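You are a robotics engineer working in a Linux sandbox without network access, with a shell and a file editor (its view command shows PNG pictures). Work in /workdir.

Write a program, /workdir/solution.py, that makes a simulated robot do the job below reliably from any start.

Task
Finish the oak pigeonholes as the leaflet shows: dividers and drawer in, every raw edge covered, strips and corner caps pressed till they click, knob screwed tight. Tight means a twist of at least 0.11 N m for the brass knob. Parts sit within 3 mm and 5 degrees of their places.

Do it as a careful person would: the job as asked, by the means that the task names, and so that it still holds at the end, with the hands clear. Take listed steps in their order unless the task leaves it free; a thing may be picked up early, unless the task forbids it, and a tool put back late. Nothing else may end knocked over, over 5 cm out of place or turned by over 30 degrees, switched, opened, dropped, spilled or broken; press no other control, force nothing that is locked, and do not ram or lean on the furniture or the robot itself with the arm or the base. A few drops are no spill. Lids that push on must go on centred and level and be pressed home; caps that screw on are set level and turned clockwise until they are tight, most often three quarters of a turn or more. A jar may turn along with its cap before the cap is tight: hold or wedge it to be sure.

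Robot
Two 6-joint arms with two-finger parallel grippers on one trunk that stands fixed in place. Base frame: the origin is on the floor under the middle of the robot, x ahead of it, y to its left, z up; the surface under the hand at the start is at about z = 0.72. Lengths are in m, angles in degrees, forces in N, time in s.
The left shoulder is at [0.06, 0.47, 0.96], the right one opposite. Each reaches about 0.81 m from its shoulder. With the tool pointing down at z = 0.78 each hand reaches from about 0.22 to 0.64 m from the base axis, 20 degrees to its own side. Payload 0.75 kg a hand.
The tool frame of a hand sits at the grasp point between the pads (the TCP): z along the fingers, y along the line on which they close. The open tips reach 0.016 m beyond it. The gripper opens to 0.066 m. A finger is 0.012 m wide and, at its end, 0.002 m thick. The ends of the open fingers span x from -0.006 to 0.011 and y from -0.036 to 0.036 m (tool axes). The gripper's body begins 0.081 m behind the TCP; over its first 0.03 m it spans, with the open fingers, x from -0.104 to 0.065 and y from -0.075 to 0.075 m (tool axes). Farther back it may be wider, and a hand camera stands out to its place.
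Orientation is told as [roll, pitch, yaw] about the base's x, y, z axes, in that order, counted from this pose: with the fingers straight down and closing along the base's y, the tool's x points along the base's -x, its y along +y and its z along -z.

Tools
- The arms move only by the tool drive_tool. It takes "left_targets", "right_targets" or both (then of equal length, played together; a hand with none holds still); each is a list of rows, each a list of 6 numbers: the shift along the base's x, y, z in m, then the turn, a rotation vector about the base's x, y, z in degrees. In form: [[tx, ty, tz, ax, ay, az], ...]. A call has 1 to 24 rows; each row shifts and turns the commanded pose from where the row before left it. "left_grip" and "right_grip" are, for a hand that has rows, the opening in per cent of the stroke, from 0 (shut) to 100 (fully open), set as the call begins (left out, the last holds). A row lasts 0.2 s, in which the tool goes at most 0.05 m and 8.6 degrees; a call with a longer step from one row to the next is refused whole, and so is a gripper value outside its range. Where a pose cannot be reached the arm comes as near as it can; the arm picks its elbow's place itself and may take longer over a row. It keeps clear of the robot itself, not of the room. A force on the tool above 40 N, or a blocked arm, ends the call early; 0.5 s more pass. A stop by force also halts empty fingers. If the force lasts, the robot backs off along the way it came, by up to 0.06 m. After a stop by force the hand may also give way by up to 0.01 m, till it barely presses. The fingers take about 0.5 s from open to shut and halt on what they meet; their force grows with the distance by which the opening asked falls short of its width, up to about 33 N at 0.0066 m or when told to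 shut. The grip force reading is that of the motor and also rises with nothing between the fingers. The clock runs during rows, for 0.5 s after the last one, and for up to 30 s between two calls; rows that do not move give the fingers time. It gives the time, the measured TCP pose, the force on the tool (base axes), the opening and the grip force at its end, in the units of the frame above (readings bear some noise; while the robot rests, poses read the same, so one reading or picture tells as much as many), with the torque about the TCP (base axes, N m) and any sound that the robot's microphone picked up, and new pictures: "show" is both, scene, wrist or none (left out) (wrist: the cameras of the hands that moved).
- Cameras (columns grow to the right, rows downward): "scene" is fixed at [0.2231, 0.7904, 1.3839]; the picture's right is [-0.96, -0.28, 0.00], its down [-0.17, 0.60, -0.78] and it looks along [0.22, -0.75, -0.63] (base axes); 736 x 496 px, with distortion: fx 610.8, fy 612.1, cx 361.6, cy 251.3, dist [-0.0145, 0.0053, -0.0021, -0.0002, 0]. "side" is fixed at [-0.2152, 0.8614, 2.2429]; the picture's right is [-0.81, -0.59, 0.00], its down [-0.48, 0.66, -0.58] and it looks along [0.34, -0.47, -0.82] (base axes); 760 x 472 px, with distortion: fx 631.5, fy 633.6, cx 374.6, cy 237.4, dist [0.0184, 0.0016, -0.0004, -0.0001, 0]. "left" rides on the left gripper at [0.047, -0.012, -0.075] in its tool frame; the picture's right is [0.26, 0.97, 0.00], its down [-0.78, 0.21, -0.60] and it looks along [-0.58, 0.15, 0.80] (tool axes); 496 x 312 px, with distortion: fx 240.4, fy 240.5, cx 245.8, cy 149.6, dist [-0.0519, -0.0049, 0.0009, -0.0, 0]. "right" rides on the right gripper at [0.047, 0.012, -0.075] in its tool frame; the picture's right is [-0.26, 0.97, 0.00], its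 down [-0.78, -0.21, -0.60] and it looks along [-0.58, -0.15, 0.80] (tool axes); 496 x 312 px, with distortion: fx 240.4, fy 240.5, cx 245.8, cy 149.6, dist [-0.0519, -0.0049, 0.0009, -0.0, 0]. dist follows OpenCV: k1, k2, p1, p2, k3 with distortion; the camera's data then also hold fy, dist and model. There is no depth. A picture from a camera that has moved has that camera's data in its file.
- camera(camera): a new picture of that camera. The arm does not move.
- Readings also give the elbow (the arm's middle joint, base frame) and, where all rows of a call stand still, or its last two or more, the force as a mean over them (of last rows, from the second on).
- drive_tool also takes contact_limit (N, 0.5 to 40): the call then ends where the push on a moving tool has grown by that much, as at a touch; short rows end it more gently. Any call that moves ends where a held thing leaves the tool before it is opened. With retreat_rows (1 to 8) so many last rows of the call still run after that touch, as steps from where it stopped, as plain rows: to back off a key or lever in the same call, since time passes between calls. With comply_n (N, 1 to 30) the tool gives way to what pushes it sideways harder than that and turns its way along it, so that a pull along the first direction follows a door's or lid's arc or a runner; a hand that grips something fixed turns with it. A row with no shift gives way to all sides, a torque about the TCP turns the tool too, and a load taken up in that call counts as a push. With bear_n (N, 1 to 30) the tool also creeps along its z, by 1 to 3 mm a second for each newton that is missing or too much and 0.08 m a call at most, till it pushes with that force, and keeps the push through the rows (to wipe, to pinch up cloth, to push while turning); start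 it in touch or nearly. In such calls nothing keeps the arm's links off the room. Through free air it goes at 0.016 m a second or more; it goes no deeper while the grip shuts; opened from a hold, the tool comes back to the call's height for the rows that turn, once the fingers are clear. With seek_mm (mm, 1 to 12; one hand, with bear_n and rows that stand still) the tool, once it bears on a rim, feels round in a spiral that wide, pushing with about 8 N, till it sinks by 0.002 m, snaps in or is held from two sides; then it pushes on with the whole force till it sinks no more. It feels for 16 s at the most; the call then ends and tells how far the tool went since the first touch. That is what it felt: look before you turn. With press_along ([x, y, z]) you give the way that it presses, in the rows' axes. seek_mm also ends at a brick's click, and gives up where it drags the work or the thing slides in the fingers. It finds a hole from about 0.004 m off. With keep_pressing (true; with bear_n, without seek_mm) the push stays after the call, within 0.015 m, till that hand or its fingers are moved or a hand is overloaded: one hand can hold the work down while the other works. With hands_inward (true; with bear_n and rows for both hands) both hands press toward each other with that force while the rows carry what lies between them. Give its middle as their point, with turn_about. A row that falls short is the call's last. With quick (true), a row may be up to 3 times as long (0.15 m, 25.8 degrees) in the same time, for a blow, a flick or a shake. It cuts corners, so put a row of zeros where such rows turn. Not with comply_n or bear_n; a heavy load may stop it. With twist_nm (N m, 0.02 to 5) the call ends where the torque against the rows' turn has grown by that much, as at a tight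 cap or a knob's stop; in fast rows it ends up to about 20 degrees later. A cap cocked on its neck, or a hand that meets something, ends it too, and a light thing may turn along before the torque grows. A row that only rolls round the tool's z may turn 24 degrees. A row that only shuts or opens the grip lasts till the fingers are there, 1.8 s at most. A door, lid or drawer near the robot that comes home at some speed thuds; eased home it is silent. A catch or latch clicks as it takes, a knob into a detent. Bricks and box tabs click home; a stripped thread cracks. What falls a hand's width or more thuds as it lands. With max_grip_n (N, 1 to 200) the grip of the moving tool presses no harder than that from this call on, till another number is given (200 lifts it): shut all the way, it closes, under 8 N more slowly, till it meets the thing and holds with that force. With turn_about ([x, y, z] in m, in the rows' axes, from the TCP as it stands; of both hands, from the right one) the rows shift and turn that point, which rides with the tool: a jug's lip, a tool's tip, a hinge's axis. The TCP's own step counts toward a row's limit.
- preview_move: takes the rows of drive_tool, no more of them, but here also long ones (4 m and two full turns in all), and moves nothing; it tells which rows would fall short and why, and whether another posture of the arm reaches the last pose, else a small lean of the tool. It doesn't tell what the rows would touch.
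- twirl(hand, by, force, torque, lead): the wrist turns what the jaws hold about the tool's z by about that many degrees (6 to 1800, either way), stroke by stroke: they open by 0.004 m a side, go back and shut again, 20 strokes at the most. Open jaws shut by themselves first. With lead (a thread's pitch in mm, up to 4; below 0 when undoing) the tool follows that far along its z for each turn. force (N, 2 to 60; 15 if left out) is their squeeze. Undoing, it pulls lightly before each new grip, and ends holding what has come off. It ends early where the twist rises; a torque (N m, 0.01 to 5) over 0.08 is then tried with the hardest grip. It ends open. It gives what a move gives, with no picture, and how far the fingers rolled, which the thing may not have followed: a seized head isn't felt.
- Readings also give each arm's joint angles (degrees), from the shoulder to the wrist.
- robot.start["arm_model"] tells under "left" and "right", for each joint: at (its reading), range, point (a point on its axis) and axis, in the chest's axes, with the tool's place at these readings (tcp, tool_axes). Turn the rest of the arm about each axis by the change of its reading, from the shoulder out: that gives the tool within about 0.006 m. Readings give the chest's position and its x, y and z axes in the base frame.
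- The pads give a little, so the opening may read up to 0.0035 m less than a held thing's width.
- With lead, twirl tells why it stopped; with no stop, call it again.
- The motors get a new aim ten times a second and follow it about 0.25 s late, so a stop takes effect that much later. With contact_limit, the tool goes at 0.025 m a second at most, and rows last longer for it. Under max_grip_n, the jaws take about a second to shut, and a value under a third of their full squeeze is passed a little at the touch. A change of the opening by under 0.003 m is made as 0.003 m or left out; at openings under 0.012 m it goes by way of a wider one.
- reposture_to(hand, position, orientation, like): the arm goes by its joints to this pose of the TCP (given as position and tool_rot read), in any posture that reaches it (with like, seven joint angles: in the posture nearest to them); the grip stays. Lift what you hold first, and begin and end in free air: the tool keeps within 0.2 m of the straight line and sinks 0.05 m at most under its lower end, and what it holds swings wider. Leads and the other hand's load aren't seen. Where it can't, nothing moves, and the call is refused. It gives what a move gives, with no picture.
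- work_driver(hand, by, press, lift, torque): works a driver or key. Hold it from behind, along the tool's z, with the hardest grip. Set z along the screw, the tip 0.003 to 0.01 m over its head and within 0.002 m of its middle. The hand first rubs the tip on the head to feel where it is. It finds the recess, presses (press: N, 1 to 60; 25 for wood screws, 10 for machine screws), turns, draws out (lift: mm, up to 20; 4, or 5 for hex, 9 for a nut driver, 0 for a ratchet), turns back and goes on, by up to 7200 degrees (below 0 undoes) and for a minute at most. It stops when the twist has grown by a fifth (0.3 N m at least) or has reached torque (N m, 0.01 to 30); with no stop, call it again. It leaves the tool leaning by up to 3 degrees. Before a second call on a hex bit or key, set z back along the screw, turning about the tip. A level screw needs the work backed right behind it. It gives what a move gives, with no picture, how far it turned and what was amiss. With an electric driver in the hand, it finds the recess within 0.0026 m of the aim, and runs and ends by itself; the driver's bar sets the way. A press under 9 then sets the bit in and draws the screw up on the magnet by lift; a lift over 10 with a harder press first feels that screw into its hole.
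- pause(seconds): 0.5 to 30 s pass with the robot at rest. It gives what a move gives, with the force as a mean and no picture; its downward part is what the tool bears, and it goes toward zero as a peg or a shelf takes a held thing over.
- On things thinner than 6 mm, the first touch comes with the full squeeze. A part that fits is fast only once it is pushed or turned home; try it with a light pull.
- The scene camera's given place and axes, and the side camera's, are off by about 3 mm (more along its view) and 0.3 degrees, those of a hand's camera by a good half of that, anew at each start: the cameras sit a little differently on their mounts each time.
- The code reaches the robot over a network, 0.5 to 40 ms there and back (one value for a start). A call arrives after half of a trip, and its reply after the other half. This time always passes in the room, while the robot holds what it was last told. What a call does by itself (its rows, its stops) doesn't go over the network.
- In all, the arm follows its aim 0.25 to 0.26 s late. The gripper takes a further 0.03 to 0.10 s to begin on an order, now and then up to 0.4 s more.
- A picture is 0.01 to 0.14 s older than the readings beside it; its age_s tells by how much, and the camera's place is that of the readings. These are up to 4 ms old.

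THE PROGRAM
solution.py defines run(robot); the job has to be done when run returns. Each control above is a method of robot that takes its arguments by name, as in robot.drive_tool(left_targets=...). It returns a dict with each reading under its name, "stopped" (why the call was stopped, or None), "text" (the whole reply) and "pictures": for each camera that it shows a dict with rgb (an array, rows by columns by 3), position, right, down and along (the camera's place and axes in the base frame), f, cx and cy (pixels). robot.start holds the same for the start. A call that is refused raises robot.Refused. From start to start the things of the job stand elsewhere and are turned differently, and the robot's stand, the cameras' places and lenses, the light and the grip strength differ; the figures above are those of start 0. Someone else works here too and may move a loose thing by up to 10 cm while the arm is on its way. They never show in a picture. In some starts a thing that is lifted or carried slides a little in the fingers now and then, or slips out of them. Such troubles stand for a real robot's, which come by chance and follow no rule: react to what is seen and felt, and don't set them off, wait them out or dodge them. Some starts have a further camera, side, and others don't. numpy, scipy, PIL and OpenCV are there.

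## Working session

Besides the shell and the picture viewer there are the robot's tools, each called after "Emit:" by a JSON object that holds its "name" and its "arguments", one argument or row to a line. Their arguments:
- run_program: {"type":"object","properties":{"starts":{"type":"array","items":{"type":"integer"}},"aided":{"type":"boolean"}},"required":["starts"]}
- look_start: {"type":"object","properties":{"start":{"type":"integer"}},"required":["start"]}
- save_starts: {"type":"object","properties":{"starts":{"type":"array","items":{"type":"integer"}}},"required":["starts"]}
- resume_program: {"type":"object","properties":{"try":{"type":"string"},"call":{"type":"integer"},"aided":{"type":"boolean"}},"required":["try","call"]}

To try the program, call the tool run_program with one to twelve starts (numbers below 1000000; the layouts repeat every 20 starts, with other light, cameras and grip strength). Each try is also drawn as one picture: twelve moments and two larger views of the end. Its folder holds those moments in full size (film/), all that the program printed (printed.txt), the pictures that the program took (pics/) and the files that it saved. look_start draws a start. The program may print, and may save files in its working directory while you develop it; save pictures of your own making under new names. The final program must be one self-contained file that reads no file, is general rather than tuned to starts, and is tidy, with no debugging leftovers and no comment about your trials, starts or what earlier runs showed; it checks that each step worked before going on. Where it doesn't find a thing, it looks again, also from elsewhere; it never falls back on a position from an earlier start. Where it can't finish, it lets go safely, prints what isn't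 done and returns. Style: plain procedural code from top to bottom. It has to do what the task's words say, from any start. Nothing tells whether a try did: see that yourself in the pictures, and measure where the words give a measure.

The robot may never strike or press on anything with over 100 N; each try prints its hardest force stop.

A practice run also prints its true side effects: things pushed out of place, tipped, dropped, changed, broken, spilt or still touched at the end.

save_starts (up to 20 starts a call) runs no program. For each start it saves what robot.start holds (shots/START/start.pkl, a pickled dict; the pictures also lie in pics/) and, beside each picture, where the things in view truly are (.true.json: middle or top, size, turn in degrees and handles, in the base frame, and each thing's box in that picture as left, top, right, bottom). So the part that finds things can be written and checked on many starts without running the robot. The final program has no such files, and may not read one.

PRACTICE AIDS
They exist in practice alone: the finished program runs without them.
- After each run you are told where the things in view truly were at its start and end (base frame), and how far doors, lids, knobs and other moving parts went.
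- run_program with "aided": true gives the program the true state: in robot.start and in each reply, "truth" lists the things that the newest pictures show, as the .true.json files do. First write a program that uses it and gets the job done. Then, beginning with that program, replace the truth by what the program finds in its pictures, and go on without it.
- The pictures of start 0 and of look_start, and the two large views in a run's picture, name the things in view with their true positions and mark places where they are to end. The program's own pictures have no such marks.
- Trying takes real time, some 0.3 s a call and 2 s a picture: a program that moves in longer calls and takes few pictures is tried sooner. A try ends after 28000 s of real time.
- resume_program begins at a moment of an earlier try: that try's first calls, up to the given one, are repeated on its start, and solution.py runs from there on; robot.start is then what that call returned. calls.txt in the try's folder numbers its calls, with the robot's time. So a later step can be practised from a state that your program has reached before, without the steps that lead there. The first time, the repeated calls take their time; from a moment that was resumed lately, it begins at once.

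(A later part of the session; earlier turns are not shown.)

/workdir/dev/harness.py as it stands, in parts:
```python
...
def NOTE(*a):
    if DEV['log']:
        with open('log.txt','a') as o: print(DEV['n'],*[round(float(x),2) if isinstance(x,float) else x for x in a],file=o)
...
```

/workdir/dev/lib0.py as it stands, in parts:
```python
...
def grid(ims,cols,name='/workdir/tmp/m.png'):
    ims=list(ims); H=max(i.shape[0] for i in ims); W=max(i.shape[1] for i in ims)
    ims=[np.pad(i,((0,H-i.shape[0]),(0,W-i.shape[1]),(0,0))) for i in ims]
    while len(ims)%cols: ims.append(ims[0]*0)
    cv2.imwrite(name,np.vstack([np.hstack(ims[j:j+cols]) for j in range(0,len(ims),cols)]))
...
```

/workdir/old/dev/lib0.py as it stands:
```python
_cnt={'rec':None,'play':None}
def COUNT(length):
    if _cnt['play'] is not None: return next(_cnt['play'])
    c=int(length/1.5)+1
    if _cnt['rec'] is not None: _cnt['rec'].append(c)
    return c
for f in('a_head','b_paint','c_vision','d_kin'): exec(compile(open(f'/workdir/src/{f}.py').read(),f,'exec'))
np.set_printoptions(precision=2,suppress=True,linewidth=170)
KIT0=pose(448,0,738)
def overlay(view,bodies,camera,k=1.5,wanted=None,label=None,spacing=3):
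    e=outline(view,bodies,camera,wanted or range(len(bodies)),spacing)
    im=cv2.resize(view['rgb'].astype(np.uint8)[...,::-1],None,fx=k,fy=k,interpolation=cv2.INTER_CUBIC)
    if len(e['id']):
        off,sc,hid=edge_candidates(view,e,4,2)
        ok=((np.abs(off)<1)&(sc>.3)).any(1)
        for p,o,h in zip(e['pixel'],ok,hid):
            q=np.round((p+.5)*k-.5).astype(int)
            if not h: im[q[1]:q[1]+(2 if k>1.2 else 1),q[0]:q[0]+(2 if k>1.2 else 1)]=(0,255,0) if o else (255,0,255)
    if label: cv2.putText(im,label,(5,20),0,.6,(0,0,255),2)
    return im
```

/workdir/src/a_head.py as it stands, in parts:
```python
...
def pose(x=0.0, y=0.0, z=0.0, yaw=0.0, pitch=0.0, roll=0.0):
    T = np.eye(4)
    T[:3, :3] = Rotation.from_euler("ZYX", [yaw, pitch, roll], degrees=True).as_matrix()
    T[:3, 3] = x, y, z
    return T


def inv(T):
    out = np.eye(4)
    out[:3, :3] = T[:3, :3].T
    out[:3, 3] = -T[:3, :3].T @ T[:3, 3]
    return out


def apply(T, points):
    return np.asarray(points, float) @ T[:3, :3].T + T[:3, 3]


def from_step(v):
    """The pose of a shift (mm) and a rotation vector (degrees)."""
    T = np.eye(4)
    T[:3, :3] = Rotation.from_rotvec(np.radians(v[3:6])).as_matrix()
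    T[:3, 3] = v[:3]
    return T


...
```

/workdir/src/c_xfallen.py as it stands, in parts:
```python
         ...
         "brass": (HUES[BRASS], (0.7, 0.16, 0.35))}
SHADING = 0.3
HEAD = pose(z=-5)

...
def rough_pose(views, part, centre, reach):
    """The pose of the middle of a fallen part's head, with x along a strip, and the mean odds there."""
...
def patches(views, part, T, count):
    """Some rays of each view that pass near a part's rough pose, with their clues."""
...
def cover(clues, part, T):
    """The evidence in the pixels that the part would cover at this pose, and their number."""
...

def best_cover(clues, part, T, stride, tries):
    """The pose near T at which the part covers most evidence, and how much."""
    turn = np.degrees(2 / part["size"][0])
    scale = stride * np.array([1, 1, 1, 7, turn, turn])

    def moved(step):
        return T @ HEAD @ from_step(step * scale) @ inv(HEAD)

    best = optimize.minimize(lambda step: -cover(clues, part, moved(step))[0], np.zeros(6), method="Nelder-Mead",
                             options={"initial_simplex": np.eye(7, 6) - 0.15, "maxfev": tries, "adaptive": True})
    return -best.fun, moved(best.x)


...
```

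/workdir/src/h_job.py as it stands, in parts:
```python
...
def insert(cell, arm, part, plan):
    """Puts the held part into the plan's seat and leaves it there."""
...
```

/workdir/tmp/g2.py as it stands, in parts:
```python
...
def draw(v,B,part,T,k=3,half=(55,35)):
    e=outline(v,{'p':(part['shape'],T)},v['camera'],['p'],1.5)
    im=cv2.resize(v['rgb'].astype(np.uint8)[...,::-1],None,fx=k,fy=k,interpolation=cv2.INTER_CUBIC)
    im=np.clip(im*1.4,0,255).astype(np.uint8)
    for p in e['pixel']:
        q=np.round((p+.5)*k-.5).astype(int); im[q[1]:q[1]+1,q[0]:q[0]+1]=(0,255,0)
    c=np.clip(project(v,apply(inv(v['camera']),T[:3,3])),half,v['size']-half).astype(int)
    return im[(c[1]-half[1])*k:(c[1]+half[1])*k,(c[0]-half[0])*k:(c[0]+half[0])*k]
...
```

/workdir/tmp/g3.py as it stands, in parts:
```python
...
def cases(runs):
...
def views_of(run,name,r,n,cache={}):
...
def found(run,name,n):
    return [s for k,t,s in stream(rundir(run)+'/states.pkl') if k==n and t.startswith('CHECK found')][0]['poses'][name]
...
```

View /workdir/tmp/m.png

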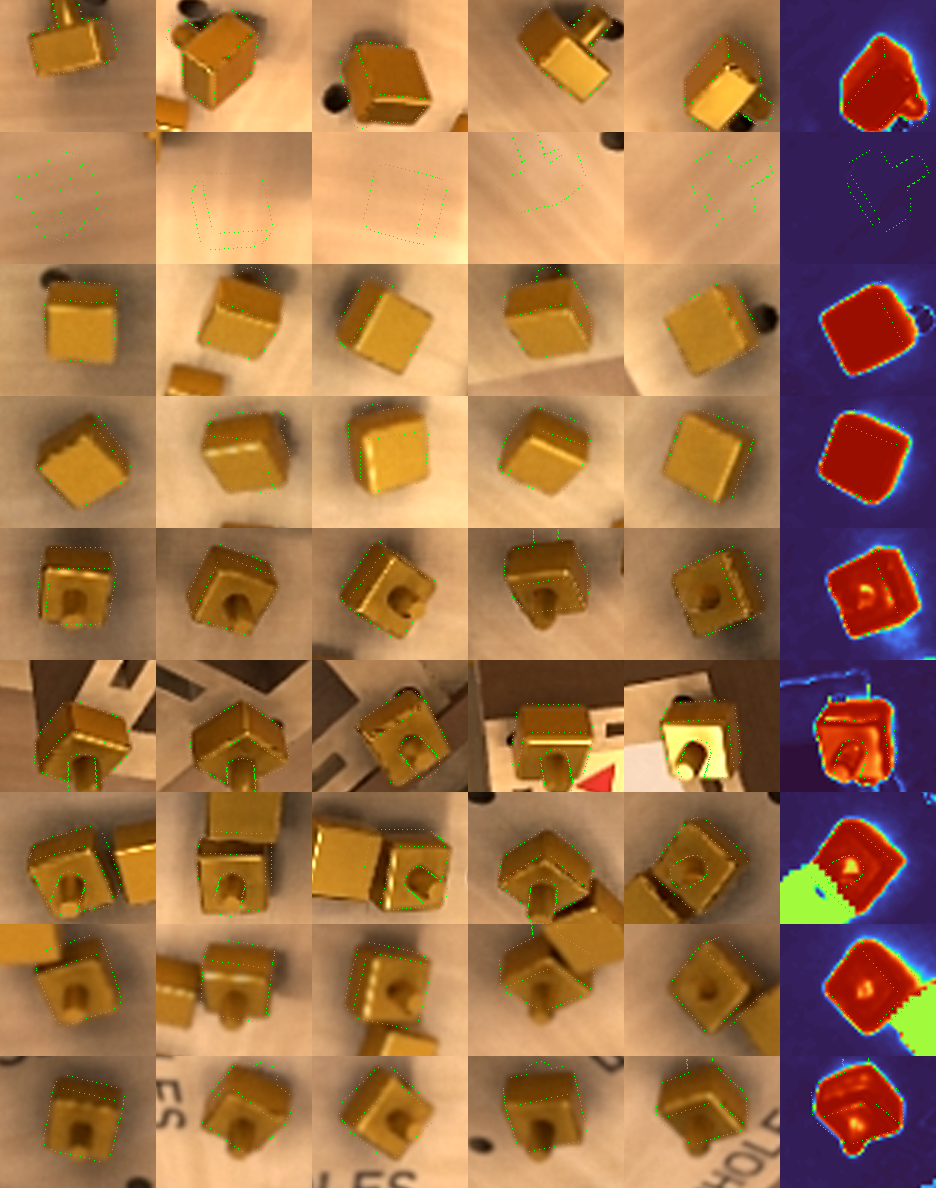

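```bash
cd /workdir; python3 - <<'E'
p='src/c_xfallen.py'; s=open(p).read()
a=s.index('def best_cover')
s=s[:a]+'''def solid_map(bodies, part, T):
    """How deep each point about a part's rough pose lies inside a body, on a grid of 1 mm, and the grid's frame."""
    half = np.array([part["size"][0] // 2 + 24, 32, 32])
    frame, deepest = T @ pose(*-half), np.zeros((2 * half).astype(int))
    points = apply(frame, np.argwhere(deepest == 0))

    def inside(points, lo, hi):
        return np.minimum(points - lo, hi - points).min(1)

    for shape, place in bodies.values():
        local = apply(inv(place), points)
        least, most = local.min(0), local.max(0)
        for lo, hi, _, cuts, _ in shape["blocks"]:
            if np.all(lo < most) and np.all(hi > least):
                within = np.flatnonzero(inside(local, lo, hi) > 0)
                holes = [np.hypot(*(local[within] - top)[:, :2].T) - r for top, r, h, _, _ in shape["drums"] if not h]
                depths = [inside(local[within], lo, hi)] + [-inside(local[within], p, q) for p, q, _ in cuts] + holes
                deepest.flat[within] = np.maximum(deepest.flat[within], np.min(depths, 0))
    return deepest, frame


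def best_cover(clues, solids, part, T, area, stride, tries):
    """The pose near T at which the part covers most evidence and rests low without sinking into anything."""
    turn = np.degrees(2 / part["size"][0])
    scale = stride * np.array([1, 1, 1, 7, turn, turn])
    shape = part["shape"]
    points = (shape["points"] - 0.3 * shape["radii"][:, None] * shape["faces"].sum(1))[shape["lottery"] < 300 / len(shape["points"])]

    def moved(step):
        return T @ HEAD @ from_step(step * scale) @ inv(HEAD)

    def loss(step):
        at = moved(step)
        sunk = ndimage.map_coordinates(solids[0], apply(inv(solids[1]) @ at, points).T, order=1).max()
        return SINKING * max(sunk - 0.3, 0) + WEIGHT * (at @ HEAD)[2, 3] - cover(clues, part, at)[0] / area

    best = optimize.minimize(loss, np.zeros(6), method="Nelder-Mead",
                             options={"initial_simplex": np.eye(7, 6) - 0.15, "maxfev": tries, "adaptive": True})
    return best.fun, moved(best.x)


def fallen_pose(views, bodies, part, rough):
    """The pose of a fallen part, however it lies."""
    if part["kind"] == "strip":
        lies = [pose(roll=roll) for roll in range(0, 360, 45)]
    else:
        lies = [pose(yaw=yaw, pitch=pitch) for pitch in (0, 55, 90, 180) for yaw in range(0, 360 if pitch % 180 else 90, 30)]
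    fits = [(0, rough @ lie @ inv(HEAD)) for lie in lies]
    solids = solid_map(bodies, part, rough)
    for keep, rays, stride, tries in ((len(fits), 1000, 3.0, 110), (7, 2500, 2.0, 160), (3, 5000, 1.0, 200)):
        clues = patches(views, part, fits[0][1] @ HEAD, rays)
        area = cover(clues, part, fits[0][1])[1]
        fits = sorted((best_cover(clues, solids, part, T, area, stride, tries) for _, T in fits[:keep]), key=lambda fit: fit[0])
        NOTE("fits", *[f"{m:.3f}:{np.degrees(np.arctan2(T[2, 1] if part['kind'] == 'strip' else np.hypot(T[2, 0], T[2, 1]), T[2, 2])):.0f}" for m, T in fits[:8]])
    return fits[0][1]


def evidence(views, part, T):
    """The mean odds over the part's outline at this pose, or None if it is out of sight."""
    merit, area = cover(patches(views, part, T @ HEAD, 4000), part, T)
    return merit / area if area > 100 else None
'''
s=s.replace("SHADING = 0.3\n","SHADING, SINKING, WEIGHT = 0.3, 0.1, 0.015\n")
open(p,'w').write(s)
E
cat > tmp/g4.py <<'E'
import sys; sys.path.insert(0,'/workdir/dev'); sys.path.insert(0,'/workdir/tmp')
from lib0 import *
import lib0
from g2 import draw
from g3 import cases,views_of,found
from multiprocessing import Pool
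def one(case):
    run,name,r,n=case; N=[]; lib0.NOTE=lambda *a: N.append(' '.join(a[1:]))
    V,c=views_of(*case); part=c['parts'][name]; T0=found(run,name,n); t=time.time()
    R=rough_pose(V,part,T0[:2,3],30+part['size'][0]/2)[0]
    T=fallen_pose(V,c['bodies'],part,R)
    pickle.dump((c,T),open(f'tmp/fit_{run}_{n}.pkl','wb'))
    txt=f"{run[-2:]} {n} {name} {T[:3,3]} {Rotation.from_matrix(T[:3,:3]).as_euler('ZYX',degrees=True).round(0)} ev {evidence(V[3:],part,T):.2f} t {time.time()-t:.0f} | {N[1]}"
    return txt,[draw(v,None,part,T,2,(40,26) if 'strip' in name else (26,26)) for v in V[-5:]]
if __name__=='__main__':
    C=[c for c in cases(sys.argv[2:]) if sys.argv[1] in c[1]]; ims=[]
    for c in C: views_of(*c) if not os.path.exists(f'/workdir/tmp/cache_{c[0]}_{c[3]}.pkl') else 0
    with Pool(2) as P:
        for txt,row in P.imap(one,C): print(txt); ims+=row
    grid(ims,5)
E
export OMP_NUM_THREADS=1 OPENBLAS_NUM_THREADS=1; python3 tmp/g4.py cap 035_start5{0,1,2,3}; python3 tmp/g4.py strip 035_start5{0,1,2,3}
```

```text
50 78 far right cap [-102.62  386.59   11.19] [12. 60. -2.] ev 0.65 t 14 | -0.521:61 -0.520:61 -0.519:61 -0.518:62 -0.517:59 -0.514:60 -0.513:60
50 38 right wall strip [ -56.84 -369.36    7.69] [-180.    0.   91.] ev 0.61 t 17 | -0.520:92 -0.519:92 -0.519:91 -0.498:-172 -0.493:-171 -0.476:-69 -0.474:-67
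50 151 near strip [  -7.43 -189.89    7.42] [-2.  0. 90.] ev 0.59 t 18 | -0.513:90 -0.504:-174 -0.504:-177 -0.503:-176 -0.486:-50 -0.479:-49 -0.460:48
51 38 right wall strip [ -55.12 -417.      1.75] [178.   1. 175.] ev 0.67 t 16 | -0.568:177 -0.566:174 -0.564:177 -0.563:90 -0.559:-51 -0.558:-50 -0.534:0
51 68 right wall strip [   1.22 -118.34    9.34] [-178.   -0.   80.] ev 0.48 t 16 | -0.232:80 -0.221:80 -0.150:146 -0.146:-123 -0.144:161 -0.104:-112 -0.044:-21
51 181 near strip [  -0.1  -229.79    7.7 ] [-178.    0.  -89.] ev 0.81 t 17 | -0.694:-90 -0.630:15 -0.626:17 -0.608:-177 -0.607:-176 -0.594:92 -0.584:-28
52 38 right wall strip [ -64.61 -474.06  -18.25] [174.  -0. 180.] ev 0.25 t 16 | -0.486:180 -0.486:180 -0.452:82 -0.452:81 -0.445:-90 -0.435:-95 -0.402:-141
52 188 near strip [  -0.28 -170.71    3.89] [ 180.   -0. -178.] ev 0.69 t 16 | -0.500:-176 -0.494:-177 -0.479:112 -0.477:104 -0.439:-71 -0.434:-63 -0.408:3
53 38 right wall strip [ -53.18 -371.3     7.84] [  1.  -0. -90.] ev 0.57 t 16 | -0.493:-90 -0.493:-90 -0.446:172 -0.446:171 -0.429:76 -0.411:53 -0.334:14
53 113 near strip [  -5.26 -235.1     7.83] [ 0. -0. 89.] ev 0.78 t 15 | -0.668:89 -0.668:89 -0.668:89 -0.621:-178 -0.605:-176 -0.587:-78 -0.585:-78multiprocessing.pool.RemoteTraceback: 
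"""
Traceback (most recent call last):
  File "/workdir/tmp/g4.py", line 13, in one
    txt=f"{run[-2:]} {n} {name} {T[:3,3]} {Rotation.from_matrix(T[:3,:3]).as_euler('ZYX',degrees=True).round(0)} ev {evidence(V[3:],part,T):.2f} t {time.time()-t:.0f} | {N[1]}"
                                                                                                                    ^^^^^^^^^^^^^^^^^^^^^^^^^^^^
TypeError: unsupported format string passed to NoneType.__format__
"""

The above exception was the direct cause of the following exception:

Traceback (most recent call last):
  File "/workdir/tmp/g4.py", line 19, in <module>
    for txt,row in P.imap(one,C): print(txt); ims+=row
                   ~~~~~~^^^^^^^
TypeError: unsupported format string passed to NoneType.__format__
```

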